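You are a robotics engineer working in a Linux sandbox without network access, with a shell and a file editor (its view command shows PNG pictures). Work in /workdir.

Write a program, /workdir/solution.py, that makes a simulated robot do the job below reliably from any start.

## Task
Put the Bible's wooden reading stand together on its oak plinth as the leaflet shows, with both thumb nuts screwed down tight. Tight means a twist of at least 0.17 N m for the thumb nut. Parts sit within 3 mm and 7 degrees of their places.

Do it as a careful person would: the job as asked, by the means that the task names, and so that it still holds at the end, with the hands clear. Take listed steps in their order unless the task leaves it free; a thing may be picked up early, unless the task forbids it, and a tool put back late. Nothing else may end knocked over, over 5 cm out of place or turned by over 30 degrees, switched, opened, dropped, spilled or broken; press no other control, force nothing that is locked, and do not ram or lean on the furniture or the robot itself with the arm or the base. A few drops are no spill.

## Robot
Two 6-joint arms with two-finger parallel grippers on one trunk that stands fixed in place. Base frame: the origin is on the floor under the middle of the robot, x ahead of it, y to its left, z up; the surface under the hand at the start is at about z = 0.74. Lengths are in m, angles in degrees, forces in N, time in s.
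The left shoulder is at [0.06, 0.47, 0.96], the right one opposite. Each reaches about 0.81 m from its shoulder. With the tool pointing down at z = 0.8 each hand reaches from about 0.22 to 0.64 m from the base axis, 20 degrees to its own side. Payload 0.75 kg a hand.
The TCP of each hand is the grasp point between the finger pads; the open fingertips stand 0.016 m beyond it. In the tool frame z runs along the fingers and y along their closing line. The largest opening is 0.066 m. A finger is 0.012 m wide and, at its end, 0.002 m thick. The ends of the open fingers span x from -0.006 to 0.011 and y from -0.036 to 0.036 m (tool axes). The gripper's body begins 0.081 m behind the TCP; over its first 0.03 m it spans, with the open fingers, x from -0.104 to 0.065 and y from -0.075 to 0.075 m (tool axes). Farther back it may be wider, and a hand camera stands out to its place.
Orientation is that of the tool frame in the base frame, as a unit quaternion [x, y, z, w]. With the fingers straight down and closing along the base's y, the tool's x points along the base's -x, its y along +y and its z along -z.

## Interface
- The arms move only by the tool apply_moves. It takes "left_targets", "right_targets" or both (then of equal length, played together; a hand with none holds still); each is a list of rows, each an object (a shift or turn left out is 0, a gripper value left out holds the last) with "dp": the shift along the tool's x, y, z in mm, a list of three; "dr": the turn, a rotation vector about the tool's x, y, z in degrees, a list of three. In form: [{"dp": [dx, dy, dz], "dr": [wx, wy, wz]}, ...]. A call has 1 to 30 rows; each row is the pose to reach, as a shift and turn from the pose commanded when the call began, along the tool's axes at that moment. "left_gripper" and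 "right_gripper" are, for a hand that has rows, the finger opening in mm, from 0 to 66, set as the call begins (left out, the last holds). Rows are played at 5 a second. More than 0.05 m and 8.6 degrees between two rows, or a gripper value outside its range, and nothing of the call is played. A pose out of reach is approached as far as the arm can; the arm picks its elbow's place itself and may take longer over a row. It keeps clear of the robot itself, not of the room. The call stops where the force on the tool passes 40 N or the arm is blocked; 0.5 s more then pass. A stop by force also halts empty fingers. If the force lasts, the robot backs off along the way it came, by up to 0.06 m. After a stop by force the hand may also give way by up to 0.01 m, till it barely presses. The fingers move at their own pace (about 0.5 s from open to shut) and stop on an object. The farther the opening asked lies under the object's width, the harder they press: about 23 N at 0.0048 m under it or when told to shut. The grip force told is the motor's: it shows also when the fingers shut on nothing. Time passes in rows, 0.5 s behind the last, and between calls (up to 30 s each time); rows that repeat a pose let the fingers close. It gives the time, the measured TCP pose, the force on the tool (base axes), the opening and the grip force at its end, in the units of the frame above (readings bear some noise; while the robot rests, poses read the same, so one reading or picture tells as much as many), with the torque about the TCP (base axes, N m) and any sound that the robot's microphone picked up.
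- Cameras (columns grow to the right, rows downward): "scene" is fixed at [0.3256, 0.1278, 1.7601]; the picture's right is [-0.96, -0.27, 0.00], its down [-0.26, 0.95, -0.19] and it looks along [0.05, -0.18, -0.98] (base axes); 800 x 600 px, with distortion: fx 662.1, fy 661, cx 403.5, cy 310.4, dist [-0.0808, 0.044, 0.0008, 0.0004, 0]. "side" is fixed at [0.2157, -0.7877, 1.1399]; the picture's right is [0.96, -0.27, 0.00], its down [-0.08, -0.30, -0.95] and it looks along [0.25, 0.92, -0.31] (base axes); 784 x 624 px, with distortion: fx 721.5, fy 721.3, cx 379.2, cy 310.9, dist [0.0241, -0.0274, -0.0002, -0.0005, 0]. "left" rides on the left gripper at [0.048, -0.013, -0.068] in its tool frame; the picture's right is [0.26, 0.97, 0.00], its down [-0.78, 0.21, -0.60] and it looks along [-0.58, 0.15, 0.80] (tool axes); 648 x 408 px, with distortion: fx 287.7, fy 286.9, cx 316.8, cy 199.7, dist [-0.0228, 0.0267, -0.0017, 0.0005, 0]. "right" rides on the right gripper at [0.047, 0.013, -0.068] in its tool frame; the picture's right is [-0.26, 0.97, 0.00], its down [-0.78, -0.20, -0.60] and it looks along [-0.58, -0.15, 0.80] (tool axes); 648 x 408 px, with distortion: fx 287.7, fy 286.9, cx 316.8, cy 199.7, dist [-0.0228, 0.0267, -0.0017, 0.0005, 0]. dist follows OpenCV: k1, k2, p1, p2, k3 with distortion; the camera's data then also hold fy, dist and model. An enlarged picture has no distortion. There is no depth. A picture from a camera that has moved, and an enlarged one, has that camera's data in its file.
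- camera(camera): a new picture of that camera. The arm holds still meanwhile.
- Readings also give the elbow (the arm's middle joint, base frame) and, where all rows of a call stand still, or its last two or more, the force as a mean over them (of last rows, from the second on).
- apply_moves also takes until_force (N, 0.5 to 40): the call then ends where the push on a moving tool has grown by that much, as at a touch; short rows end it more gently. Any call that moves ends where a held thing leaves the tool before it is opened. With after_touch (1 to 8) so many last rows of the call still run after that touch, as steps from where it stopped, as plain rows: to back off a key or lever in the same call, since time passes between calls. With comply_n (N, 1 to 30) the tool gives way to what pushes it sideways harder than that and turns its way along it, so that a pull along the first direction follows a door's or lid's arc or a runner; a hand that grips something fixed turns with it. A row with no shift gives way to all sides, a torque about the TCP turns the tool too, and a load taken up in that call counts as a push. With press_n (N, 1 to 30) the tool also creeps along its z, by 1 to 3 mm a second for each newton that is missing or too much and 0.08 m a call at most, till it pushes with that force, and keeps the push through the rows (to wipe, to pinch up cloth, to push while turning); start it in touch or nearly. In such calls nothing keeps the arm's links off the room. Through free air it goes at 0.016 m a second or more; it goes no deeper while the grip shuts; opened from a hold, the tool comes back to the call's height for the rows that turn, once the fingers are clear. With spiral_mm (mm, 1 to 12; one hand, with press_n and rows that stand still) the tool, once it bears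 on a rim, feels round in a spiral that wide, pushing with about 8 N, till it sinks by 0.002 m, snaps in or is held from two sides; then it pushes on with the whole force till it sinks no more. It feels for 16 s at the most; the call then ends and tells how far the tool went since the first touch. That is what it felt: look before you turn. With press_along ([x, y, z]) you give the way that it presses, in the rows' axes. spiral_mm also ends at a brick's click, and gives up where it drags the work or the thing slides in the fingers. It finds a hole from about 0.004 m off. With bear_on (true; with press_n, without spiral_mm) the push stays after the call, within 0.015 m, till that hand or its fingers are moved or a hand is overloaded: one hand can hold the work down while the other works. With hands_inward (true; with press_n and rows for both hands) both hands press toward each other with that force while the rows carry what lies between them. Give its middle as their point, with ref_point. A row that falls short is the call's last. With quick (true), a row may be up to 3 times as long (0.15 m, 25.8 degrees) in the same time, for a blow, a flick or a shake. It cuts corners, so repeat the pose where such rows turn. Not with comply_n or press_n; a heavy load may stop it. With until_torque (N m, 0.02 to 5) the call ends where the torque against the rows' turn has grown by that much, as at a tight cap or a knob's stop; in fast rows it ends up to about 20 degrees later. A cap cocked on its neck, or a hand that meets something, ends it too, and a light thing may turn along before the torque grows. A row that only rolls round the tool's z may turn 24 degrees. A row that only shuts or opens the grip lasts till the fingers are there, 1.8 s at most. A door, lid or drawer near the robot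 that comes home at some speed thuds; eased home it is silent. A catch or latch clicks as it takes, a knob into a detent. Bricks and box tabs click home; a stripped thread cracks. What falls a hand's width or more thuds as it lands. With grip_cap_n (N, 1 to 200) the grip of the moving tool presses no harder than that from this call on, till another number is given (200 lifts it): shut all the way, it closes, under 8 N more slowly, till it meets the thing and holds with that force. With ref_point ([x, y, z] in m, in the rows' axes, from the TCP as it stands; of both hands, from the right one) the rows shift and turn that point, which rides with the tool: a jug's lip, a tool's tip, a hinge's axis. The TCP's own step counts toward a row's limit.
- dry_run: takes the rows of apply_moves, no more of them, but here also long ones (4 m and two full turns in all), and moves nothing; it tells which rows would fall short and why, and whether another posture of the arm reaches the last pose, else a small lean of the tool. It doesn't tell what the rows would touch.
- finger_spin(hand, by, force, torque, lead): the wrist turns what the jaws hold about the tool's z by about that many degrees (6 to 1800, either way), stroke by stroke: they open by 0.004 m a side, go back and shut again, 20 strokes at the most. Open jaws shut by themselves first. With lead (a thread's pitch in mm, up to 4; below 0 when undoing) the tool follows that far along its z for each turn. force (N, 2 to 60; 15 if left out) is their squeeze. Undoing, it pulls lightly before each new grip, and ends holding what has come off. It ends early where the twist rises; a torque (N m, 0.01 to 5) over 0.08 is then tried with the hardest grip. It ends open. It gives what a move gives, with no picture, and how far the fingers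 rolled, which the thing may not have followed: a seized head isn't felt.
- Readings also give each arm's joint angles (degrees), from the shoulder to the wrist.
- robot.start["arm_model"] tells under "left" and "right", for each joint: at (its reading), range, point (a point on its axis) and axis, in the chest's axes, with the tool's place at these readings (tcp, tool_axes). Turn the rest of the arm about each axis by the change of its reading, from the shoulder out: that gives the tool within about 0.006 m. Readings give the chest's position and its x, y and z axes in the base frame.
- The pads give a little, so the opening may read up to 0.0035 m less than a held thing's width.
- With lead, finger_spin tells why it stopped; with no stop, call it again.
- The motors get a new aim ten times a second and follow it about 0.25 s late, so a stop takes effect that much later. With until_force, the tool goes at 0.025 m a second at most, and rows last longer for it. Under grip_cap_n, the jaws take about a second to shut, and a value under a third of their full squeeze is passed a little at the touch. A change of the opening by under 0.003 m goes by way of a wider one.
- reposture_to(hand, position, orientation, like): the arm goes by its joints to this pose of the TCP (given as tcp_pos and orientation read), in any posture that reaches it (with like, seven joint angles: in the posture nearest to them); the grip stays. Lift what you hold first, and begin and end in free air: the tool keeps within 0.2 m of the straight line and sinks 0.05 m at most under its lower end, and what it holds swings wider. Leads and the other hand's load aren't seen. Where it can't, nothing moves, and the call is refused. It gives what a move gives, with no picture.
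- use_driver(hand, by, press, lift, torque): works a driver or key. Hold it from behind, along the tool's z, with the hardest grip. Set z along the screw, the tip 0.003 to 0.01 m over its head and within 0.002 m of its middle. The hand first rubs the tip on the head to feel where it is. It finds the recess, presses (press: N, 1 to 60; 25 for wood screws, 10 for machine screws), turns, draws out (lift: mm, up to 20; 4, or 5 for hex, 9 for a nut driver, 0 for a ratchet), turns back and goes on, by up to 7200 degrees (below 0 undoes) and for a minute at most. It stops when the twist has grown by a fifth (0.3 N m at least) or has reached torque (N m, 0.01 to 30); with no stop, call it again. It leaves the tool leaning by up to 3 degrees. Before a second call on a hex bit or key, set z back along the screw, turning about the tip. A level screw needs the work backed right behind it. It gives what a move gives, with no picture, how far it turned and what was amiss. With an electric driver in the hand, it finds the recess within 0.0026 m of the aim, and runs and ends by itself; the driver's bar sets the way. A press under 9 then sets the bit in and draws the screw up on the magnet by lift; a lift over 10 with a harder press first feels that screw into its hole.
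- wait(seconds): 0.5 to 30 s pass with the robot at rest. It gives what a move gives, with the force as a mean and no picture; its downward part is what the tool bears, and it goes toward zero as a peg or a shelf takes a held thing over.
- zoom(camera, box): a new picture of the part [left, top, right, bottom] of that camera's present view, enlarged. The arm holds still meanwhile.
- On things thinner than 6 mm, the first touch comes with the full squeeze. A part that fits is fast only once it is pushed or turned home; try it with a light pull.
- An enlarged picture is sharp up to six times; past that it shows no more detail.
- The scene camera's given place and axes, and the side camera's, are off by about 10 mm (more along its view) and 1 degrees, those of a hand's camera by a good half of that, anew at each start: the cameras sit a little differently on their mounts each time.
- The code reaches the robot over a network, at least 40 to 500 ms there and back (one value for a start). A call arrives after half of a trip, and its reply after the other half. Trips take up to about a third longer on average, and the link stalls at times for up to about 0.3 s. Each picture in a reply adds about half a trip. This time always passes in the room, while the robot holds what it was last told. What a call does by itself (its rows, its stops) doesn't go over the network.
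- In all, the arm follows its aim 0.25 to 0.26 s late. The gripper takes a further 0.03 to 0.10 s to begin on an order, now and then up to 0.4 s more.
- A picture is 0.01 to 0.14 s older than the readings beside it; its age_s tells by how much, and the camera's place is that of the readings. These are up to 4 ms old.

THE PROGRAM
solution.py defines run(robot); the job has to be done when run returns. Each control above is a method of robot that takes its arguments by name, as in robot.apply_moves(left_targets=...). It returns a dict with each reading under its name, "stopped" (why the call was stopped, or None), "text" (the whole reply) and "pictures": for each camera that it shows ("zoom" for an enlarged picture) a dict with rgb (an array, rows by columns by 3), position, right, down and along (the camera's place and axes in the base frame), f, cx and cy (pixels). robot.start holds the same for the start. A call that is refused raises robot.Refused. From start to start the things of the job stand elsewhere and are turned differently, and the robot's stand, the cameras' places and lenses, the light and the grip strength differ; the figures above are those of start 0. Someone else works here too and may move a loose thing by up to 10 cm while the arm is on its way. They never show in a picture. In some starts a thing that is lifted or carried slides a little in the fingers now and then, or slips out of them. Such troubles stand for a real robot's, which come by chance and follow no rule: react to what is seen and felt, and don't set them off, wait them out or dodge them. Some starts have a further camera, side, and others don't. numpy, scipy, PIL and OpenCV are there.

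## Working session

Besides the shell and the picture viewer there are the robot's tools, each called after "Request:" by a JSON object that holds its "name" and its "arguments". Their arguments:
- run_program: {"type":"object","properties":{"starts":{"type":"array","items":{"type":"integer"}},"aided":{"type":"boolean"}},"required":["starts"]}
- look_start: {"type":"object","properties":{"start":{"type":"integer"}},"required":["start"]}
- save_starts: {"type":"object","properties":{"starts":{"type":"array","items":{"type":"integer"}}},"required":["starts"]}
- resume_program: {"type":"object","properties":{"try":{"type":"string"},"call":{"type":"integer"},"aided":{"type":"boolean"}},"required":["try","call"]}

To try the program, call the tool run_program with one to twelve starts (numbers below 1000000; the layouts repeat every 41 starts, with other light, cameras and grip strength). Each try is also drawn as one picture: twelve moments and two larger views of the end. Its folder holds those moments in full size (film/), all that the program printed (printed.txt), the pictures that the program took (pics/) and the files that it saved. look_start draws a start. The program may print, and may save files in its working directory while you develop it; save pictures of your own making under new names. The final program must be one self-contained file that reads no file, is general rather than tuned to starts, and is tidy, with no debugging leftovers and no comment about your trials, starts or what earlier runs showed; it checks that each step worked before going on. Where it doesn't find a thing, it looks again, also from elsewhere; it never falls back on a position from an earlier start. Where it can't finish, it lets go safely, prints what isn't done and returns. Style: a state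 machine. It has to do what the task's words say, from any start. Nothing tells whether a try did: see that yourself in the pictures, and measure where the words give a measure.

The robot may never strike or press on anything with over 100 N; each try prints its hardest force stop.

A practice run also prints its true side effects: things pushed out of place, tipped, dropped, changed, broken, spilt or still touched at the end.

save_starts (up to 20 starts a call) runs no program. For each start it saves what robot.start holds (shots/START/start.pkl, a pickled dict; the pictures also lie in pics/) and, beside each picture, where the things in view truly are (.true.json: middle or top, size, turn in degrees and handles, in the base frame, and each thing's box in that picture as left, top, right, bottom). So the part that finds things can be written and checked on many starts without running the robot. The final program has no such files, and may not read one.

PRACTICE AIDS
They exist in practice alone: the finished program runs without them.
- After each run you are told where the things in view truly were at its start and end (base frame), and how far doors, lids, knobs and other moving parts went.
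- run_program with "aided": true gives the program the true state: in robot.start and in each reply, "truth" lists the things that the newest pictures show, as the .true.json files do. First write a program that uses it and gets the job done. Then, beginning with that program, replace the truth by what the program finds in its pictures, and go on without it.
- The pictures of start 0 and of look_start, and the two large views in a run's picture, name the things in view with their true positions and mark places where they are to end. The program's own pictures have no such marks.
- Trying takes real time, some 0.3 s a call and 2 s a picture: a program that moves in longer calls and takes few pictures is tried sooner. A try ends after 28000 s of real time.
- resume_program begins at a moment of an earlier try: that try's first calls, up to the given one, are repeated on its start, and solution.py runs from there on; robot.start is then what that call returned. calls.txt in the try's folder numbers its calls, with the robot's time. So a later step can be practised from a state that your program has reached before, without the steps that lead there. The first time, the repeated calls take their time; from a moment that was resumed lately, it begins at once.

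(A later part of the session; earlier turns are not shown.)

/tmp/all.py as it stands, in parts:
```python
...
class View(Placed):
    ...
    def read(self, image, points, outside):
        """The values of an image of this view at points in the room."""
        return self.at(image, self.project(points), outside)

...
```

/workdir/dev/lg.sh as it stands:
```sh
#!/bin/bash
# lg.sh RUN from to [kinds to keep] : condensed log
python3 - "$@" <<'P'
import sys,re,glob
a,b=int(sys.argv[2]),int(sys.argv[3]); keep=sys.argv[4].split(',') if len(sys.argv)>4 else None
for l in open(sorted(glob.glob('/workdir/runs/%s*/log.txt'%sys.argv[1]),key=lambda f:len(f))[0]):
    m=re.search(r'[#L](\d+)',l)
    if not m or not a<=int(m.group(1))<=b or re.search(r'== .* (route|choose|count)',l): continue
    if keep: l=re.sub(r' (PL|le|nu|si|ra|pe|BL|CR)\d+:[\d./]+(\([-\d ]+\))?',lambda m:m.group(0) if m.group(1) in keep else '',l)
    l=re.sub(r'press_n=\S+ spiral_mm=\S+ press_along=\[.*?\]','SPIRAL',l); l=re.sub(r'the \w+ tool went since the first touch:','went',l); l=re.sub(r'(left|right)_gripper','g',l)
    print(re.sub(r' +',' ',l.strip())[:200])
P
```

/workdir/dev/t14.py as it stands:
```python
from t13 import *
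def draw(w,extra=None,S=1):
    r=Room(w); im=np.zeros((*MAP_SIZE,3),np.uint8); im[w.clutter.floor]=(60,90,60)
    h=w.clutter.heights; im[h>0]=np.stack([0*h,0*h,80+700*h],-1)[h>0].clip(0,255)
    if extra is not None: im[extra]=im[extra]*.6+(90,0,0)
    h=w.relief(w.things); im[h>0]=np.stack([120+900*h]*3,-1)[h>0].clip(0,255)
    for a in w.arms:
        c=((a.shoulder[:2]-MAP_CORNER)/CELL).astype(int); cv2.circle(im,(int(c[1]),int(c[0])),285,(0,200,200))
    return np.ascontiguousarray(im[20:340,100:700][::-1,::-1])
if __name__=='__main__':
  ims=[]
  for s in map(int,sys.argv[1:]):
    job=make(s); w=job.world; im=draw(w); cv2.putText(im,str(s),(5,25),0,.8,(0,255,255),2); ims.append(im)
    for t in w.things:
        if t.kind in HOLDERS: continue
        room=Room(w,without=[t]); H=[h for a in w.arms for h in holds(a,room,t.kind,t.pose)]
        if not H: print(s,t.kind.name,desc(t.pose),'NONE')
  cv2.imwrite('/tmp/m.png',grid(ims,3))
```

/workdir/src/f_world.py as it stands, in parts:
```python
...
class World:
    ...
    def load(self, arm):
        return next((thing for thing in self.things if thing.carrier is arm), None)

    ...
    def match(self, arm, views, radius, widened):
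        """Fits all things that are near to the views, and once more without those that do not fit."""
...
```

Request:
{"name": "run_program", "arguments": {"starts": [21,43,48,14,46,50,51,53], "aided": true}}

```text
start 21: the program ran to its end; ended at 1123 s after 734 calls; force stops 0; side effects: none; picture: runs/038_start21/film.png
truly, at the start (base frame, m): oak plinth middle [0.562, -0.265, 0.762], turned 94.0 degrees; notched side middle [0.591, 0.04, 0.816], turned -90.0 degrees; page peg middle [0.562, 0.105, 0.775], turned -90.0 degrees; notched side middle [0.591, -0.02, 0.816], turned -90.0 degrees; page peg middle [0.618, 0.105, 0.775], turned -90.0 degrees; round rail middle [0.534, 0.197, 0.748], turned -6.0 degrees; round rail middle [0.42, 0.045, 0.76], turned -90.0 degrees; round rail middle [0.324, -0.04, 0.748], turned 82.0 degrees; ledge bar middle [0.437, -0.237, 0.747], turned -89.0 degrees; thumb nut middle [0.374, -0.246, 0.747], turned -87.0 degrees; thumb nut middle [0.312, -0.337, 0.747], turned -151.0 degrees; rail cradle middle [0.42, 0.045, 0.75], turned -90.0 degrees; bronze altar middle [0.353, 0.259, 0.758], turned -97.0 degrees; wash basin middle [0.427, 0.259, 0.757], turned -90.0 degrees; basin rest middle [0.427, 0.259, 0.747], turned -90.0 degrees; pillar middle [0.504, 0.259, 0.786], turned -90.0 degrees
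truly, at the end (base frame, m): oak plinth middle [0.483, -0.315, 0.762], turned 92.0 degrees; notched side middle [0.466, -0.401, 0.817], turned 92.0 degrees; page peg middle [0.544, -0.355, 0.79], turned 168.0 degrees; notched side middle [0.459, -0.231, 0.817], turned 92.0 degrees; page peg middle [0.54, -0.271, 0.79], turned -162.0 degrees; round rail middle [0.424, -0.318, 0.863], turned -88.0 degrees; round rail middle [0.491, -0.314, 0.795], turned -88.0 degrees; round rail middle [0.458, -0.316, 0.829], turned 92.0 degrees; ledge bar middle [0.542, -0.313, 0.766], turned 92.0 degrees; thumb nut middle [0.537, -0.211, 0.78], turned 117.0 degrees; thumb nut middle [0.545, -0.415, 0.78], turned -141.0 degrees; bread table middle [0.39, 0.46, 0.758], turned -94.0 degrees; lampstand middle [0.39, 0.39, 0.767], turned -84.0 degrees; tabernacle base middle [0.545, 0.487, 0.749], turned -90.0 degrees; basin foot middle [0.39, 0.325, 0.754], turned -90.0 degrees; flask cap middle [0.615, -0.565, 0.748], turned 90.0 degrees
#42 pick: Trouble: the right camera does not show the ledge bar where it should be
The thumb nut is tight at 0.32 N m.
The thumb nut is tight at 0.31 N m.
The reading stand is together.

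start 43: the program ran to its end; ended at 1395 s after 775 calls; force stops 0; side effects: none; picture: runs/038_start43/film.png
truly, at the start (base frame, m): oak plinth middle [0.556, -0.054, 0.762], turned -95.0 degrees; notched side middle [0.599, 0.199, 0.816], turned -91.0 degrees; page peg middle [0.571, 0.265, 0.775], turned -91.0 degrees; notched side middle [0.598, 0.139, 0.816], turned -91.0 degrees; page peg middle [0.627, 0.264, 0.775], turned -91.0 degrees; round rail middle [0.388, 0.183, 0.76], turned -98.0 degrees; round rail middle [0.306, 0.083, 0.748], turned 88.0 degrees; round rail middle [0.507, 0.333, 0.748], turned -174.0 degrees; ledge bar middle [0.414, -0.122, 0.747], turned -92.0 degrees; thumb nut middle [0.357, -0.189, 0.747], turned 66.0 degrees; thumb nut middle [0.329, -0.071, 0.747], turned -114.0 degrees; rail cradle middle [0.436, 0.177, 0.75], turned -98.0 degrees; bronze altar middle [0.353, 0.409, 0.758], turned -97.0 degrees; wash basin middle [0.427, 0.409, 0.757], turned -90.0 degrees; pillar middle [0.504, 0.409, 0.786], turned -90.0 degrees; basin rest middle [0.427, 0.409, 0.747], turned -90.0 degrees
truly, at the end (base frame, m): oak plinth middle [0.408, -0.24, 0.762], turned -97.0 degrees; notched side middle [0.418, -0.326, 0.817], turned -97.0 degrees; page peg middle [0.357, -0.19, 0.79], turned 147.0 degrees; notched side middle [0.44, -0.158, 0.817], turned -97.0 degrees; page peg middle [0.346, -0.273, 0.79], turned -82.0 degrees; round rail middle [0.434, -0.242, 0.829], turned -97.0 degrees; round rail middle [0.4, -0.239, 0.795], turned -97.0 degrees; round rail middle [0.468, -0.248, 0.863], turned -97.0 degrees; ledge bar middle [0.351, -0.232, 0.766], turned -97.0 degrees; thumb nut middle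 [0.364, -0.131, 0.78], turned -21.0 degrees; thumb nut middle [0.338, -0.333, 0.78], turned -87.0 degrees; lampstand middle [0.39, 0.54, 0.767], turned -84.0 degrees; bread table middle [0.39, 0.61, 0.758], turned -94.0 degrees; basin foot middle [0.39, 0.475, 0.754], turned -90.0 degrees; bronze altar middle [0.353, 0.409, 0.758], turned -97.0 degrees; wash basin middle [0.427, 0.409, 0.757], turned -90.0 degrees
The thumb nut is tight at 0.32 N m.
The thumb nut is tight at 0.31 N m.
#684 hand_over: Trouble: the left camera does not show the page peg where it should be
#695 hand_over: Trouble: the left camera does not show the page peg where it should be
#706 hand_over: Trouble: the left camera does not show the page peg where it should be
The reading stand is together.

start 48: the program ran to its end; ended at 1586 s after 711 calls; force stops 0; side effects: none; picture: runs/038_start48/film.png
truly, at the start (base frame, m): oak plinth middle [0.582, -0.135, 0.762], turned -103.0 degrees; notched side middle [0.568, 0.113, 0.816], turned -91.0 degrees; page peg middle [0.539, 0.178, 0.775], turned -91.0 degrees; notched side middle [0.567, 0.053, 0.816], turned -91.0 degrees; page peg middle [0.595, 0.177, 0.775], turned -91.0 degrees; round rail middle [0.372, 0.145, 0.76], turned -90.0 degrees; round rail middle [0.334, -0.001, 0.748], turned 89.0 degrees; round rail middle [0.468, 0.145, 0.76], turned -90.0 degrees; ledge bar middle [0.438, -0.21, 0.747], turned -88.0 degrees; thumb nut middle [0.34, -0.221, 0.747], turned 157.0 degrees; thumb nut middle [0.359, -0.146, 0.747], turned -155.0 degrees; rail cradle middle [0.42, 0.145, 0.75], turned -90.0 degrees; bronze altar middle [0.353, 0.359, 0.758], turned -97.0 degrees; wash basin middle [0.427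, 0.359, 0.757], turned -90.0 degrees; parts block middle [0.567, 0.118, 0.749], turned -91.0 degrees; basin rest middle [0.427, 0.359, 0.747], turned -90.0 degrees
truly, at the end (base frame, m): oak plinth middle [0.417, -0.25, 0.762], turned -102.0 degrees; notched side middle [0.541, 0.17, 0.804], turned -95.0 degrees; page peg middle [0.539, 0.181, 0.776], turned -91.0 degrees; notched side middle [0.456, -0.171, 0.817], turned -102.0 degrees; page peg middle [0.595, 0.178, 0.775], turned -91.0 degrees; round rail middle [0.372, 0.145, 0.76], turned -90.0 degrees; round rail middle [0.422, -0.566, 0.748], turned 30.0 degrees; round rail middle [0.468, 0.145, 0.76], turned -90.0 degrees; ledge bar middle [0.361, -0.238, 0.766], turned 78.0 degrees; thumb nut middle [0.34, -0.338, 0.78], turned -176.0 degrees; thumb nut middle [0.382, -0.138, 0.78], turned 96.0 degrees; basin foot middle [0.39, 0.425, 0.754], turned -90.0 degrees; bronze altar middle [0.353, 0.359, 0.758], turned -97.0 degrees; tabernacle base middle [0.545, 0.587, 0.749], turned -90.0 degrees; wash basin middle [0.427, 0.359, 0.757], turned -90.0 degrees; basin rest middle [0.427, 0.359, 0.747], turned -90.0 degrees
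#97 lay_down: Trouble: the thumb nut has left the right hand
The thumb nut is tight at 0.33 N m.
The thumb nut is tight at 0.35 N m.
#391 hand_over: Trouble: the notched side has left the left hand
#503 choose: Trouble: the notched side is not to be found
#552 approach: Trouble: the left camera does not show the notched side where it should be
#604 unblock: Trouble: no hand can get at the notched side
#658 unblock: Trouble: no hand can get at the notched side
#710 unblock: Trouble: no hand can get at the notched side
HALT == #711 1586s/1777s search si

start 14: the program ran to its end; ended at 1317 s after 777 calls; force stops 0; side effects: none; picture: runs/038_start14/film.png
truly, at the start (base frame, m): oak plinth middle [0.535, -0.274, 0.762], turned 90.0 degrees; notched side middle [0.536, 0.056, 0.816], turned -80.0 degrees; page peg middle [0.496, 0.115, 0.775], turned -80.0 degrees; notched side middle [0.546, -0.003, 0.816], turned -80.0 degrees; page peg middle [0.551, 0.125, 0.775], turned -80.0 degrees; round rail middle [0.274, 0.024, 0.748], turned 90.0 degrees; round rail middle [0.306, -0.347, 0.748], turned 113.0 degrees; round rail middle [0.421, 0.023, 0.76], turned -90.0 degrees; ledge bar middle [0.383, -0.295, 0.747], turned -100.0 degrees; thumb nut middle [0.364, -0.119, 0.747], turned -10.0 degrees; thumb nut middle [0.252, 0.0, 0.747], turned 143.0 degrees; bread table middle [0.34, 0.46, 0.758], turned -94.0 degrees; tabernacle base middle [0.495, 0.487, 0.749], turned -90.0 degrees; lampstand middle [0.34, 0.39, 0.767], turned -84.0 degrees; basin foot middle [0.34, 0.325, 0.754], turned -90.0 degrees; tin lid middle [0.565, -0.49, 0.749], turned 90.0 degrees
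truly, at the end (base frame, m): oak plinth middle [0.486, -0.315, 0.762], turned 90.0 degrees; notched side middle [0.465, -0.4, 0.817], turned 90.0 degrees; page peg middle [0.545, -0.357, 0.79], turned 2.0 degrees; notched side middle [0.465, -0.23, 0.817], turned 90.0 degrees; page peg middle [0.545, -0.273, 0.79], turned -164.0 degrees; round rail middle [0.427, -0.314, 0.863], turned 90.0 degrees; round rail middle [0.495, -0.315, 0.795], turned -90.0 degrees; round rail middle [0.46, -0.314, 0.829], turned -90.0 degrees; ledge bar middle [0.545, -0.315, 0.766], turned -90.0 degrees; thumb nut middle [0.543, -0.417, 0.78], turned 77.0 degrees; thumb nut middle [0.544, -0.213, 0.78], turned 171.0 degrees; bread table middle [0.34, 0.46, 0.758], turned -94.0 degrees; lampstand middle [0.34, 0.39, 0.767], turned -84.0 degrees; tabernacle base middle [0.495, 0.487, 0.749], turned -90.0 degrees; flask cap middle [0.565, -0.565, 0.748], turned 90.0 degrees; tin lid middle [0.565, -0.49, 0.749], turned 90.0 degrees
The thumb nut is tight at 0.29 N m.
#303 insert: Trouble: the thumb nut has slid in the fingers
The thumb nut is tight at 0.33 N m.
#658 insert: Trouble: the page peg has slid in the fingers
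#734 insert: Trouble: the page peg has slid in the fingers
The reading stand is together.

start 46: the program ran to its end; ended at 1687 s after 1050 calls; force stops 0; side effects: none; picture: runs/038_start46/film.png
truly, at the start (base frame, m): oak plinth middle [0.494, -0.103, 0.762], turned 90.0 degrees; notched side middle [0.538, 0.168, 0.816], turned -104.0 degrees; page peg middle [0.525, 0.238, 0.775], turned -104.0 degrees; notched side middle [0.523, 0.11, 0.816], turned -104.0 degrees; page peg middle [0.58, 0.225, 0.775], turned -104.0 degrees; round rail middle [0.332, -0.055, 0.748], turned -95.0 degrees; round rail middle [0.354, 0.184, 0.76], turned -87.0 degrees; round rail middle [0.402, 0.186, 0.76], turned -87.0 degrees; ledge bar middle [0.375, -0.11, 0.747], turned -88.0 degrees; thumb nut middle [0.274, -0.247, 0.747], turned 41.0 degrees; thumb nut middle [0.281, -0.167, 0.747], turned -130.0 degrees; rail cradle middle [0.354, 0.184, 0.75], turned -87.0 degrees; bronze altar middle [0.303, 0.359, 0.758], turned -97.0 degrees; wash basin middle [0.377, 0.359, 0.757], turned -90.0 degrees; pillar middle [0.454, 0.359, 0.786], turned -90.0 degrees; basin rest middle [0.377, 0.359, 0.747], turned -90.0 degrees
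truly, at the end (base frame, m): oak plinth middle [0.411, -0.218, 0.762], turned 91.0 degrees; notched side middle [0.389, -0.133, 0.817], turned 91.0 degrees; page peg middle [0.47, -0.259, 0.79], turned 136.0 degrees; notched side middle [0.391, -0.303, 0.817], turned 91.0 degrees; page peg middle [0.469, -0.175, 0.79], turned -163.0 degrees; round rail middle [0.419, -0.218, 0.795], turned -89.0 degrees; round rail middle [0.385, -0.218, 0.829], turned 91.0 degrees; round rail middle [0.351, -0.219, 0.863], turned -89.0 degrees; ledge bar middle [0.469, -0.217, 0.766], turned 91.0 degrees; thumb nut middle [0.467, -0.116, 0.78], turned 14.0 degrees; thumb nut middle [0.47, -0.32, 0.78], turned 135.0 degrees; bread table middle [0.34, 0.56, 0.758], turned -94.0 degrees; lampstand middle [0.34, 0.49, 0.767], turned -84.0 degrees; basin foot middle [0.34, 0.425, 0.754], turned -90.0 degrees; tabernacle base middle [0.495, 0.587, 0.749], turned -90.0 degrees; wash basin middle [0.377, 0.359, 0.757], turned -90.0 degrees
#94 lay_down: Trouble: the thumb nut has left the right hand
#119 lay_down: Trouble: the thumb nut has left the right hand
#459 screw: Trouble: the fingers do not find the thumb nut
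The thumb nut is tight at 0.33 N m.
#589 screw: Trouble: the fingers do not find the thumb nut
The thumb nut is tight at 0.27 N m.
The reading stand is together.

start 50: the program ran to its end; ended at 1166 s after 710 calls; force stops 0; side effects: none; picture: runs/038_start50/film.png
truly, at the start (base frame, m): oak plinth middle [0.552, -0.084, 0.762], turned -86.0 degrees; notched side middle [0.591, 0.229, 0.816], turned -97.0 degrees; page peg middle [0.57, 0.297, 0.775], turned -97.0 degrees; notched side middle [0.584, 0.17, 0.816], turned -97.0 degrees; page peg middle [0.626, 0.291, 0.775], turned -97.0 degrees; round rail middle [0.296, 0.184, 0.748], turned -91.0 degrees; round rail middle [0.338, -0.051, 0.748], turned 65.0 degrees; round rail middle [0.456, 0.226, 0.76], turned -65.0 degrees; ledge bar middle [0.423, -0.073, 0.747], turned -91.0 degrees; thumb nut middle [0.322, -0.03, 0.747], turned 123.0 degrees; thumb nut middle [0.324, -0.191, 0.747], turned 147.0 degrees; bread table middle [0.39, 0.61, 0.758], turned -94.0 degrees; lampstand middle [0.39, 0.54, 0.767], turned -84.0 degrees; tabernacle base middle [0.545, 0.637, 0.749], turned -90.0 degrees; basin foot middle [0.39, 0.475, 0.754], turned -90.0 degrees; bronze altar middle [0.353, 0.409, 0.758], turned -97.0 degrees
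truly, at the end (base frame, m): oak plinth middle [0.413, -0.27, 0.762], turned -89.0 degrees; notched side middle [0.436, -0.355, 0.817], turned -89.0 degrees; page peg middle [0.355, -0.23, 0.79], turned 75.0 degrees; notched side middle [0.433, -0.185, 0.817], turned -89.0 degrees; page peg middle [0.357, -0.314, 0.79], turned 137.0 degrees; round rail middle [0.473, -0.27, 0.863], turned -89.0 degrees; round rail middle [0.405, -0.271, 0.795], turned -89.0 degrees; round rail middle [0.439, -0.27, 0.829], turned -89.0 degrees; ledge bar middle [0.356, -0.272, 0.766], turned 91.0 degrees; thumb nut middle [0.357, -0.373, 0.78], turned 161.0 degrees; thumb nut middle [0.354, -0.169, 0.78], turned 63.0 degrees; lampstand middle [0.39, 0.54, 0.767], turned -84.0 degrees; bread table middle [0.39, 0.61, 0.758], turned -94.0 degrees; basin foot middle [0.39, 0.475, 0.754], turned -90.0 degrees; bronze altar middle [0.353, 0.409, 0.758], turned -97.0 degrees; wash basin middle [0.427, 0.409, 0.757], turned -90.0 degrees
The thumb nut is tight at 0.23 N m.
The thumb nut is tight at 0.32 N m.
The reading stand is together.

start 51: the program ran to its end; ended at 1237 s after 746 calls; force stops 0; side effects: none; picture: runs/038_start51/film.png
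truly, at the start (base frame, m): oak plinth middle [0.56, -0.077, 0.762], turned -83.0 degrees; notched side middle [0.588, 0.165, 0.816], turned -87.0 degrees; page peg middle [0.555, 0.228, 0.775], turned -87.0 degrees; notched side middle [0.591, 0.105, 0.816], turned -87.0 degrees; page peg middle [0.611, 0.232, 0.775], turned -87.0 degrees; round rail middle [0.299, 0.122, 0.748], turned 90.0 degrees; round rail middle [0.397, 0.19, 0.76], turned -93.0 degrees; round rail middle [0.445, 0.188, 0.76], turned -93.0 degrees; ledge bar middle [0.425, -0.06, 0.747], turned -88.0 degrees; thumb nut middle [0.336, 0.001, 0.747], turned -79.0 degrees; thumb nut middle [0.35, -0.184, 0.747], turned -180.0 degrees; rail cradle middle [0.397, 0.19, 0.75], turned -93.0 degrees; bronze altar middle [0.353, 0.409, 0.758], turned -97.0 degrees; wash basin middle [0.427, 0.409, 0.757], turned -90.0 degrees; pillar middle [0.504, 0.409, 0.786], turned -90.0 degrees; parts block middle [0.586, 0.17, 0.749], turned -87.0 degrees
truly, at the end (base frame, m): oak plinth middle [0.423, -0.26, 0.762], turned -88.0 degrees; notched side middle [0.446, -0.344, 0.817], turned -88.0 degrees; page peg middle [0.363, -0.219, 0.79], turned -103.0 degrees; notched side middle [0.441, -0.174, 0.817], turned -89.0 degrees; page peg middle [0.365, -0.304, 0.79], turned 48.0 degrees; round rail middle [0.482, -0.258, 0.863], turned -88.0 degrees; round rail middle [0.448, -0.258, 0.829], turned -88.0 degrees; round rail middle [0.415, -0.259, 0.795], turned 92.0 degrees; ledge bar middle [0.364, -0.261, 0.766], turned 92.0 degrees; thumb nut middle [0.367, -0.363, 0.78], turned -55.0 degrees; thumb nut middle [0.362, -0.159, 0.78], turned 87.0 degrees; lampstand middle [0.39, 0.54, 0.767],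 turned -84.0 degrees; bread table middle [0.39, 0.61, 0.758], turned -94.0 degrees; basin foot middle [0.39, 0.475, 0.754], turned -90.0 degrees; bronze altar middle [0.353, 0.409, 0.758], turned -97.0 degrees; wash basin middle [0.427, 0.409, 0.757], turned -90.0 degrees
#64 pick: Trouble: the right camera does not show the thumb nut where it should be
The thumb nut is tight at 0.44 N m.
The thumb nut is tight at 0.38 N m.
The reading stand is together.

start 53: the program ran to its end; ended at 1168 s after 728 calls; force stops 0; side effects: none; picture: runs/038_start53/film.png
truly, at the start (base frame, m): oak plinth middle [0.519, -0.122, 0.762], turned -82.0 degrees; notched side middle [0.581, 0.131, 0.816], turned -90.0 degrees; page peg middle [0.552, 0.196, 0.775], turned -90.0 degrees; notched side middle [0.581, 0.071, 0.816], turned -90.0 degrees; page peg middle [0.608, 0.196, 0.775], turned -90.0 degrees; round rail middle [0.309, 0.134, 0.76], turned -85.0 degrees; round rail middle [0.538, 0.291, 0.748], turned 169.0 degrees; round rail middle [0.404, 0.142, 0.76], turned -85.0 degrees; ledge bar middle [0.384, -0.106, 0.747], turned -89.0 degrees; thumb nut middle [0.246, -0.239, 0.747], turned 36.0 degrees; thumb nut middle [0.308, -0.221, 0.747], turned -122.0 degrees; rail cradle middle [0.356, 0.138, 0.75], turned -85.0 degrees; pillar middle [0.454, 0.359, 0.786], turned -90.0 degrees; wash basin middle [0.377, 0.359, 0.757], turned -90.0 degrees; pillar middle [0.498, 0.359, 0.786], turned -90.0 degrees; basin rest middle [0.377, 0.359, 0.747], turned -90.0 degrees
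truly, at the end (base frame, m): oak plinth middle [0.439, -0.22, 0.762], turned -85.0 degrees; notched side middle [0.452, -0.133, 0.817], turned -85.0 degrees; page peg middle [0.378, -0.183, 0.79], turned 110.0 degrees; notched side middle [0.467, -0.303, 0.817], turned -85.0 degrees; page peg middle [0.386, -0.267, 0.79], turned -99.0 degrees; round rail middle [0.465, -0.217, 0.829], turned -85.0 degrees; round rail middle [0.498, -0.215, 0.863], turned -85.0 degrees; round rail middle [0.431, -0.22, 0.795], turned -85.0 degrees; ledge bar middle [0.382, -0.225, 0.766], turned -85.0 degrees; thumb nut middle [0.39, -0.326, 0.78], turned -71.0 degrees; thumb nut middle [0.372, -0.123, 0.78], turned 141.0 degrees; bread table middle [0.34, 0.56, 0.758], turned -94.0 degrees; lampstand middle [0.34, 0.49, 0.767], turned -84.0 degrees; tabernacle base middle [0.495, 0.587, 0.749], turned -90.0 degrees; basin foot middle [0.34, 0.425, 0.754], turned -90.0 degrees; wash basin middle [0.377, 0.359, 0.757], turned -90.0 degrees
The thumb nut is tight at 0.32 N m.
The thumb nut is tight at 0.40 N m.
The reading stand is together.
```

```bash
cd /workdir/dev; ./lg.sh 038_start48 372 400 si,BL,pe | cut -c1-260
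```

```text
#372 718s n2 r [ 339.6 -338.5 793.2] F[ 1 1 -1] o36.3 tz0.09
#373 719s n2 r [ 339.6 -338.5 793.2] F[2 1 0] o42.3 tz0.05 g=42.0
#374 721s n5 r [ 338.3 -338.6 821.2] F[ 1 1 -8] o42.3 tz-0.02
L375 r ok 1.4s
== #375 721s/715s check nu
== #375 721s/716s approach si l[0 -10 66 t48 c2.0]
#376 724s n2 r [ 337.7 -338.7 829.8] F[ 1 0 -8] o42.3 tz0.01
#377 728s n12 r [ 325.7 -571.2 1026.8] F[ 2 0 -6] o42.3 tz-0.01
#378 735s n28 l [503.2 109.8 849.5] F[-4 5 3] o32.0 tz0.33 g=32.0
#379 736s n1 l [504.3 110.4 850.4] F[ 2 -1 -4] o32.0 tz-0.06 g=32.0
L381 l ok 4.2s BL300:0.95/0.7(2 -4 0) si222:0.88/1.0(2 -4 0) si186:0.78/1.0(2 -4 0) pe140:0.88/0.9(3 -3 -0) pe83:0.79/0.8(3 -3 0)
== #381 736s/727s pick si
#382 741s n4 l [529.1 109.7 827.6] F[-8 8 4] o32.0 tz0.29
L383 l ok 1.3s BL99:0.99/0.6(2 -4 0) si90:0.92/0.9(3 -5 0) si81:0.80/1.0(2 -4 0) pe92:0.88/0.9(3 -3 -0) pe18:0.52/0.9(3 -3 0)
#384 743s n3 l [541.5 109.8 819.8] F[-8 9 4] o32.0 tz0.13
#385 745s n2 l [544.2 107.9 816.7] F[-8 8 4] o32.0 tz-0.16
#386 746s n2 l [547.7 108. 816.9] F[-7 5 4] o32.0 tz0.14
#387 748s n2 l [547.9 108.1 816.9] F[-6 6 4] o11.0 tz0.06 g=0.0
#388 750s n6 l [547.1 109.5 840.4] F[ 4 -5 -8] o11.0 tz0.09
L389 l ok 1.3s BL66:0.98/0.8(2 -3 0) si118:0.90/1.0(3 -4 0) si37:0.86/1.0(3 -3 0) pe71:0.85/0.8(3 -3 -0) HOLD p[ -0.3 -18.6 69.5] r[-98.94 -99.76 -45.04]
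== #389 750s/736s hand_over si r[0 22 90 t11 c1.7] at p[400.1 29.6 802. ] r[ 0.54 27.84 -176.92]
#390 752s n2 l [546.9 109.9 847.4] F[ 1 0 -9] o11.0 tz-0.27
#391 756s n28 l [532.3 117.3 888.5] F[-2 2 4] o0.0 tz0.23 stopped in row 11 (left hand): the held thing left the tool
!! #391 TROUBLE the notched side has left the left hand
== #391 756s/742s recover si
#392 757s n2 l [532.5 117.2 888.2] F[-2 3 4] o0.0 tz0.27
#393 758s n2 l [532.4 117.9 886.2] F[-2 2 4] o32.0 tz0.25 g=32.0
#394 761s n7 l [498. 117.3 914.7] F[ 11 -11 -5] o32.0 tz-0.23
#395 766s n23 l [ 313.2 578.1 1032.4] F[9 4 2] o32.0 tz-0.05
== #395 766s/750s search si
L397 S ok 2.2s
L398 S ok 3.9s BL264:0.79/0.6 si130:0.86/0.9(2 -4 0) pe42:0.02/0.0(3 -4 -0) pe41:0.32/0.3(3 -6 -1)
L399 S ok 3.7s BL226:0.78/0.6 si61:0.84/0.8(2 -4 -0)
L400 S ok 1.8s
```

View /workdir/runs/038_start48/film.png

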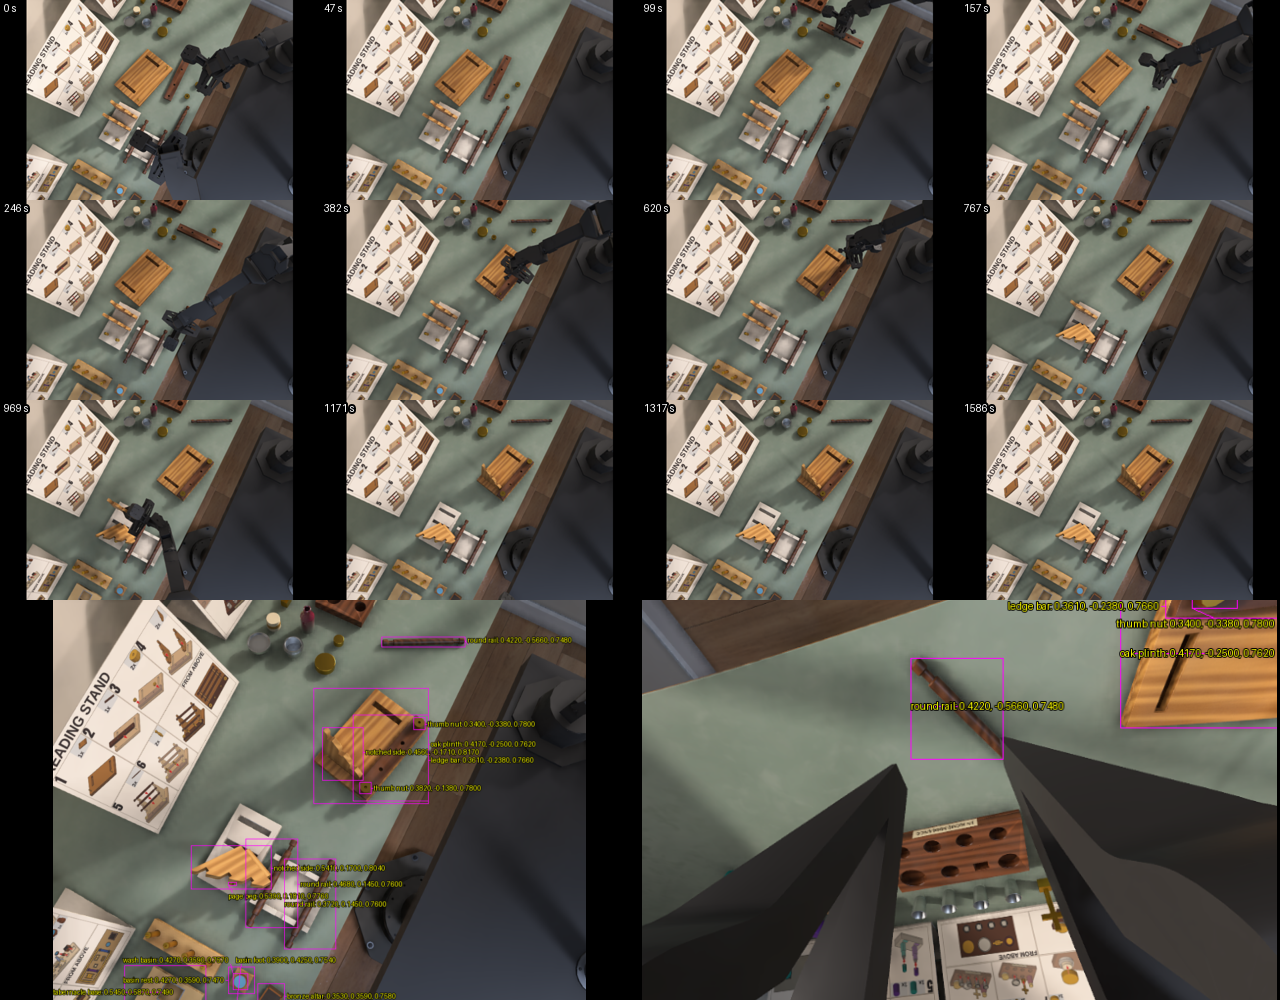

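```bash
cd /workdir/dev; ./lg.sh 038_start48 500 562 si,BL,pe | grep -v '^#' | cut -c1-220; cat ck.py; python3 - <<'E'
import pickle,glob
f=sorted(glob.glob('/workdir/runs/038_start48/K05[45]*.pk'))
print([x[-8:] for x in f])
b,s,t=pickle.load(open(f[-1],'rb'))
print([x for x in t if x['name'] in('notched side','page peg')])
E
```

```text
L503 r ok 4.5s BL52:0.98/0.9(3 -4 0) si118:0.82/1.0(1 -4 0)
== #503 1042s/1144s check si
!! #503 TROUBLE the notched side is not to be found
== #503 1042s/1144s recover si
== #505 1051s/1149s search si
L507 S ok 1.9s si121:0.86/1.0(1 -4 0)
L508 S ok 3.1s BL274:0.81/0.6 pe38:0.37/0.3(3 -2 -1)
L509 S ok 3.6s BL228:0.78/0.6
L510 S ok 2.9s
L511 S NO 2.1s BL51:0.80/0.4 pe127:0.07/0.0(114 213 -29)
L531 l ok 1.8s BL100:0.87/0.7
L532 l ok 2.1s BL101:0.87/0.7
L534 l ok 1.6s BL36:0.63/0.6
L535 l ok 1.9s BL36:0.63/0.6
L538 r ok 3.3s BL102:0.68/0.4 si138:0.91/0.9(1 -3 0) pe30:0.01/0.6(3 -4 -1)
L539 r ok 4.9s BL102:0.71/0.4 si138:0.92/0.9(1 -3 0) pe35:0.04/0.3(3 -5 -1)
L541 r ok 1.6s si103:0.83/0.8(1 -3 0)
L542 r ok 2.2s si103:0.84/0.9(1 -2 0)
L544 r ok 2.2s si148:0.92/0.9(3 -3 0)
L545 r ok 3.5s si148:0.91/0.9(4 -3 0)
L548 l ok 1.7s BL126:0.67/0.3 pe119:0.53/0.7(4 -2 -1)
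L549 l ok 2.6s BL126:0.70/0.3 pe119:0.56/0.7(4 -2 -1)
== #549 1152s/1324s make_way si
== #549 1152s/1324s approach si l[0 22 90 t24 c1.3]
L552 l NO 1.5s si117:0.27/0.8(-300 242 6)
!! #552 TROUBLE the left camera does not show the notched side where it should be
== #552 1172s/1335s recover si
== #554 1180s/1338s search si
L556 S ok 1.8s si121:0.84/1.0(1 -4 1)
L557 S ok 2.5s BL274:0.81/0.6 pe38:0.38/0.3(4 -1 -1)
L558 S ok 2.7s BL228:0.79/0.6
L559 S ok 1.6s
L560 S NO 2.1s BL57:0.81/0.4 pe138:0.09/0.0(123 219 -29)
from t14 import *
from aid import loads,desc,hd,tell
def ck(run,n):
    f=sorted(glob.glob('/workdir/runs/%s*/c*.ck'%run)); f=[x for x in f if int(x.split('/')[-1][1:5])<=n][-1]
    class R: Refused=KeyError; truth=None
    job,n,state=loads(R(),open(f,'rb').read()); print(f); return job
['K0541.pk', 'K0542.pk', 'K0544.pk', 'K0545.pk', 'K0548.pk', 'K0549.pk', 'K0552.pk', 'K0556.pk', 'K0557.pk', 'K0558.pk', 'K0559.pk']
[{'name': 'notched side', 'centre': [0.541, 0.17, 0.804], 'size': [0.012, 0.11, 0.14], 'yaw': -95.0, 'tilt': 56, 'foot_top_z': [0.749, 0.859]}, {'name': 'page peg', 'centre': [0.539, 0.181, 0.776], 'size': [0.013, 0.013, 0.058], 'yaw': -91.0, 'tilt': 7, 'foot_top_z': [0.746, 0.805]}, {'name': 'notched side', 'centre': [0.456, -0.171, 0.817], 'size': [0.012, 0.11, 0.14], 'yaw': -102.0, 'tilt': 0, 'foot_top_z': [0.747, 0.887]}, {'name': 'page peg', 'centre': [0.595, 0.178, 0.775], 'size': [0.013, 0.013, 0.058], 'yaw': -91.0, 'tilt': 2, 'foot_top_z': [0.746, 0.804]}]
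```

```bash
cd /workdir; cat src/h_plan.py | sed -n '1,250p'
```

```text
# ---------------------------------------------------------------- planning

FINE, NEAR, ROOMY = 3 * MM, 8 * MM, 20 * MM
STAND_FRONT, STAND_TOP = 0.17, 0.835  # the robot's own stand
# One way to have a part in a hand; the tool's pose in the part's frame is way @ grasp.pose.
Hold = namedtuple("Hold", "cost arm grasp way")
# A hold, and what follows it: the goal's pose for the part, or the part's pose in the air and the next hold.
Plan = namedtuple("Plan", "cost hold pose taker")


def hand_points(opening):
    return np.vstack([finger_shape(opening).skin(6 * MM), PALM.skin(12 * MM)])


class Room:
    """The height of all that a hand has to keep clear of, with three widths of margin."""

    def __init__(self, world, without=(), hands=()):
        things = [thing for thing in world.things
                  if thing not in without and (thing.carrier in hands or not thing.held)]
        self.heights = np.maximum(world.clutter.heights, world.relief(things))
        self.heights[CELL_PLACES[..., 0] < STAND_FRONT] = STAND_TOP - TABLE
        self.floor = world.clutter.floor
        for points in (carry(arm.pose, hand_points(arm.opening)) for arm in hands):
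            np.maximum.at(self.heights, cells(points), points[:, 2] - TABLE)
        self.tops = {margin: TABLE + grown(self.heights, round(margin / CELL)) for margin in (FINE, NEAR, ROOMY)}

    def gap(self, points, margin):
        return float(np.min(points[:, 2] - self.tops[margin][cells(points)]))

    def clearance(self):
        """How far each cell of the table is from the nearest thing or edge."""
        return distances(~self.floor | (self.heights > 0))

    def roomy(self, pose, points):
        return self.gap(carry(pose, points), ROOMY) > ROOMY

    def crowding(self, pose, opening):
        """A cost for how near an open hand comes to things on its way in to a pose; infinite where it touches."""
        fingers, palm = finger_shape(opening).skin(6 * MM), PALM.skin(12 * MM)
        for back in (0, 0.02, 0.05):
            there = backed(pose, back)
            if self.gap(carry(there, fingers), FINE) < 1.2 * MM or self.gap(carry(there, palm), NEAR) < NEAR:
                return np.inf
        return float(np.clip(1 - self.gap(carry(pose, palm), ROOMY) / ROOMY, 0, 1.5))


def strain(arm, *poses, least=7 * MM):
    """A cost for how near these poses take an arm to the ends of its joints; infinite beyond them."""
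    cost = 0.0
    for pose in poses:
        joints, spare = arm.reach(pose)
        slacks = np.minimum(joints - LOWEST, HIGHEST - joints) * (1, 2.5, 1, 1, 1, 1)
        slack = min(slacks.min(), joints[4] - 8 * DEG)
        if spare < least or slack < 7 * DEG:
            return np.inf
        cost = max(cost, max(0, 35 * MM - spare) / (15 * MM) + max(0, 25 * DEG - slack) / (20 * DEG))
    return cost


def holds(arm, room, kind, pose, grasps=None, facing=None, least=7 * MM):
    """The ways in which an arm can have a part at a pose, the best first.

    Facing is what its camera should see, and least how much of its length it has to have to spare.
    """
    grasps = kind.grasps if grasps is None else grasps
    tools = pose @ np.array(kind.alike)[:, None] @ np.array([grasp.pose for grasp in grasps])
    wrists = tools[..., :3, 3] - HAND * tools[..., :3, 2]
    near = np.linalg.norm(wrists - arm.shoulder, axis=-1) < UPPER_ARM + FOREARM + 0.02
    found = []
    for i, k in np.argwhere(near & (tools[..., 2, 2] < -0.4) & (np.abs(tools[..., 2, 1]) < 0.6)):
        tool, grasp = tools[i, k], grasps[k]
        cost = strain(arm, tool, raised(tool, kind.joint.entry + 0.025), backed(tool, 0.06), least=least)
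        if cost < np.inf:
            cost += room.crowding(tool, grasp.opening) + grasp.cost + 3 * abs(tool[2, 1]) + 1 + tool[2, 2]
        if facing is not None:
            cost += 0.6 * (1 + tool[:3, 0] @ (facing - tool[:3, 3]) / max(0.08, length(facing - tool[:3, 3])))
        if cost < np.inf:
            found.append(Hold(cost, arm, grasp, kind.alike[i]))
    return sorted(found, key=lambda hold: hold.cost)


def first_holds(world, part, without=()):
    """The hold that a part is in, or those in which it can be taken; cramped ones where there are no others."""
    if part.held:
        return [Hold(0.0, part.carrier, part.carrier.grasp.moved_to(inverse(part.local)), np.eye(4))]
    world.clutter.heights[footprint(part.points(), 10 * MM)] = 0
    room = Room(world, without=[part, *without])
    for grasps in (part.kind.grasps, part.kind.cramped_grasps):
        found = [hold for arm in world.arms for hold in holds(arm, room, part.kind, part.pose, grasps)]
        if found:
            break
    return sorted(found, key=lambda hold: hold.cost)


def least_cost(options, otherwise=100):
    return min((option.cost for option in options), default=otherwise)


def hands_clear(giver, taker):
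    """Whether two holds on one part leave both hands room, also as they open and draw back."""
    relative = inverse(giver.way @ giver.grasp.pose) @ taker.way @ taker.grasp.pose
    if relative[2, 2] > np.cos(35 * DEG) or length(carry(relative, -0.09 * EZ) + 0.09 * EZ) < 0.1:
        return False
    if PALM.distance(carry(relative, PALM.skin(12 * MM))) < 14 * MM:
        return False
    for first, second, placing in ((giver, taker, relative), (taker, giver, inverse(relative))):
        shut = finger_shape(first.grasp.width)
        for opening, back in ((second.grasp.width, 0), (second.grasp.opening, 0), (second.grasp.opening, 0.02)):
            points = carry(backed(placing, back), finger_shape(opening).skin(6 * MM))
            if shut.distance(points) < 4 * MM or PALM.distance(points) < 12 * MM:
                return False
    return True


def meeting(room, kind, giver, taker):
    """A cost and a pose for a part in the air at which both hands can have it."""
    tools = {hold.arm.side: hold.way @ hold.grasp.pose for hold in (giver, taker)}
    leftward = unit(tools[-1][:3, 2] - tools[1][:3, 2])
    up = -tools[1][:3, 2] - tools[-1][:3, 2]
    up = unit(up) if length(up) > 0.1 else across(leftward)[0]
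    local = frame(np.array([np.cross(leftward, up), leftward, up]).T, (tools[1][:3, 3] + tools[-1][:3, 3]) / 2)
    points = np.vstack([kind.shape.skin(8 * MM)] + [carry(backed(tool, back), hand_points(WIDE))
                                                    for tool in tools.values() for back in (0, 0.045, 0.09)])
    options = itertools.product((0, 25, -25, 50, -50, 80, -80, 120, -120, 180), (0, 20, -20), (0, 20, -20),
                                (0.4, 0.34, 0.28), (0.88, 0.93, 0.98, 1.03))
    rated = sorted((abs(pitch) / 50 + (abs(yaw) + abs(bank)) / 40 + 6 * (0.4 - x) + 6 * (z - 0.88),
                    pitch, yaw, bank, x, z) for pitch, yaw, bank, x, z in options)
    best = np.inf, None
    for cost, pitch, yaw, bank, x, z in rated[:400]:
        if cost >= best[0]:
            break
        pose = frame(about_z(yaw * DEG) @ about_y(-pitch * DEG) @ turn(EX * bank * DEG), (x, 0, z)) @ inverse(local)
        for hold in (giver, taker):
            tool = pose @ tools[hold.arm.side]
            cost += strain(hold.arm, tool, backed(tool, 0.1)) if cost < best[0] else 0
        if cost < best[0] and room.roomy(pose, points):
            best = cost, pose
    return best


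class Router:
    """Plans how a part gets from one of several holds to its goal, through the other hand where need be."""

    def __init__(self, world, thing, goal):
        self.world, self.kind, self.goal = world, thing.kind, goal
        self.room = Room(world, without=[thing])
        self.facing = world.all(plinth_kind)[0].pose[:3, 3]

    def endings(self, arm, grasps):
        """For each grasp, the best hold with which the arm can put the part at the goal."""
        if self.kind is nut_kind:
            grasps = [grasp for grasp in grasps if grasp.pose[2, 2] < -np.cos(10 * DEG)]
        found = holds(arm, self.room, self.kind, self.goal, grasps, self.facing, 22 * MM) if grasps else []
        return {hold.grasp: hold for hold in reversed(found)}

    def direct(self, starts):
        plans = []
        for arm in self.world.arms:
            ends = self.endings(arm, list(dict.fromkeys(hold.grasp for hold in starts if hold.arm is arm)))
            plans += [Plan(hold.cost + ends[hold.grasp].cost, hold, ends[hold.grasp].way, None)
                      for hold in starts if hold.arm is arm and hold.grasp in ends]
        return min(plans, key=lambda plan: plan.cost, default=None)

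    def passing(self, starts, takers, budget=6000):
        """The cheapest way from one of the starts to one of the takers, whose cost is that of all that follows."""
        starts = list({(hold.arm, hold.grasp): hold for hold in reversed(starts)}.values())
        pairs = sorted(((start, taker) for start in starts for taker in takers if taker.arm is not start.arm),
                       key=lambda pair: pair[0].cost + pair[1].cost)
        best = Plan(np.inf, None, None, None)
        for start, taker in pairs[:budget]:
            if start.cost + taker.cost + 1 >= best.cost:
                break
            giver = start._replace(way=np.eye(4))
            for way in self.kind.alike[::max(1, len(self.kind.alike) // 16) | 1]:
                if hands_clear(giver, taker._replace(way=way)):
                    cost, pose = meeting(self.room, self.kind, giver, taker._replace(way=way))
                    if start.cost + taker.cost + cost < best.cost:
                        best = Plan(start.cost + taker.cost + cost, start, pose, taker._replace(way=way))
                    if cost < 1:
                        break
        return best if best.hold else None

    def plan(self, starts, passes=2):
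        direct = self.direct(starts)
        if not passes or (direct and direct.cost < starts[0].cost + 6):
            return direct
        ends = sorted((hold for arm in self.world.arms for hold in self.endings(arm, self.kind.grasps).values()),
                      key=lambda hold: hold.cost)
        single = self.passing(starts, ends)
        if direct and (not single or direct.cost < single.cost + 3):
            return direct
        if single or passes < 2:
            return single
        middles = [Hold(grasp.cost, arm, grasp, np.eye(4)) for arm in self.world.arms
                   for grasp in sorted(self.kind.grasps, key=lambda grasp: grasp.cost)[::3]]
        onward = (self.passing([middle], ends, 12) for middle in middles)
        return self.passing(starts, [plan.hold._replace(cost=plan.cost) for plan in onward if plan])


def resting_place(world, thing, starts, keep_free):
    """A plan and a free place on the table to lay a part down at; at worst it is set down as it is."""
    nearest = max(thing.kind.rests, key=lambda rest: rest[2, :3] @ thing.pose[2, :3])
    for rest in [nut_kind.rests[0]] * (thing.kind is nut_kind) + [nearest]:
        plan, spot = free_spot(world, thing, rest, starts, keep_free)
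        if plan:
            return plan, spot
    if not thing.held:
        return None, None
    fingers = carry(thing.carrier.pose, hand_points(thing.carrier.grasp.opening))
    lowest = min(thing.points()[:, 2].min(), fingers[:, 2].min() - FINE)
    return free_spot(world, thing, frame(thing.pose[:3, :3], EZ * (thing.pose[2, 3] - lowest)), starts, keep_free)


def free_spot(world, thing, rest, starts, keep_free):
    """A plan and a place, handy for the right arm, at which a part can rest in this way."""
    room = Room(world, without=[thing])
    clearance = np.minimum(room.clearance(), distances(keep_free) + 12 * MM) * ~keep_free
    places = CELL_PLACES[90:280:8, 140:560:8].reshape(-1, 2)
    options = []
    for arm in {hold.arm for hold in starts}:
        ranges = [np.linalg.norm(places - each.shoulder[:2], axis=1) for each in (world.right, arm)]
        costs = (40 * np.maximum(ranges[0] - 0.5, 0) + 40 * np.maximum(0.33 - ranges[0], 0)
                 + 20 * np.maximum(ranges[1] - 0.54, 0) + 2 * np.linalg.norm(places - thing.pose[:2, 3], axis=1))
        for yaw in np.arange(0, 180, 30) * DEG if thing.kind is not nut_kind else [0]:
            outline = carry(spin(EZ, yaw) @ rest, thing.shape.skin(12 * MM))[:, None, :2]
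            spare = clearance[cells(places + outline)].min(1)
            marks = np.where(spare > 10 * MM, costs + 150 * np.maximum(0.028 - spare, 0), np.inf)
            options += [(marks[k], arm, flat_pose(*places[k], TABLE, yaw) @ rest)
                        for k in np.argsort(marks)[:24:3] if marks[k] < np.inf]
    plain = [grasp for grasp in thing.kind.grasps if grasp.cost < 0.8 and thing.kind is not side_kind]
    best = np.inf, None, None
    for cost, arm, pose in sorted(options, key=lambda option: option[0]):
        if cost >= best[0] - starts[0].cost:
            break
        cost += least_cost(holds(world.right, room, thing.kind, pose, plain), 6) if plain else 0
        mine = [hold for hold in starts if hold.arm is arm]
        ends = holds(arm, room, thing.kind, raised(pose, 2 * MM), list(dict.fromkeys(hold.grasp for hold in mine))[:24])
        ends = {hold.grasp: hold for hold in reversed(ends)}
        for hold in mine:
            if hold.grasp in ends and cost + hold.cost + ends[hold.grasp].cost < best[0]:
                total = cost + hold.cost + ends[hold.grasp].cost
                best = total, Plan(total, hold, ends[hold.grasp].way, None), pose
    return best[1:]


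def stretch(arm, plinth):
    """How far out an arm has to work, fingers down, on a plinth at this pose."""
```

```bash
cd /workdir/runs; python3 - <<'E'
import glob,re
for d in sorted(glob.glob('03[0-9]_*'))+sorted(glob.glob('02[5-9]_*')):
    try: L=open(d+'/log.txt').read().split('\n')
    except: continue
    st=''; last=None; picks=0
    for l in L:
        if l.startswith('=='): st=' '.join(l.split()[3:5]); picks+= (' pick ' in l)
        m=re.match(r'   #(\d+) (\d+)s n\d+ ([lr]) \[(.*?)\].*_gripper=0.0',l)
        if m: last=(int(m.group(2)),[float(x) for x in m.group(4).split()])
        if 'left the tool' in l:
            m=re.match(r'   #(\d+) (\d+)s n\d+ ([lr]) \[(.*?)\]',l); p=[float(x) for x in m.group(4).split()]
            print(d,m.group(1),st,'pick no',picks,'dt',int(m.group(2))-last[0],'moved',[round(a-b) for a,b in zip(p,last[1])],'z',p[2])
print(len(glob.glob('03[3-9]_*')))
E
```

```text
036_start32 645 recover pe pick no 12 dt 4 moved [-1, 0, 40] z 841.2
037_start43 94 lay_down nu pick no 3 dt 7 moved [61, -89, 32] z 793.0
037_start48 69 pick le pick no 2 dt 2 moved [2, 1, 37] z 796.1
037_start48 196 pick le pick no 6 dt 3 moved [0, 1, 41] z 801.5
038_start46 94 lay_down nu pick no 3 dt 6 moved [61, -79, 26] z 787.3
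038_start46 119 lay_down nu pick no 4 dt 3 moved [-1, 0, 22] z 782.8
038_start46 577 screw nu pick no 14 dt 21 moved [-4, 5, 0] z 795.0
038_start48 97 lay_down nu pick no 3 dt 7 moved [62, -176, 37] z 796.8
038_start48 391 hand_over si pick no 9 dt 8 moved [-16, 9, 72] z 888.5
28
```

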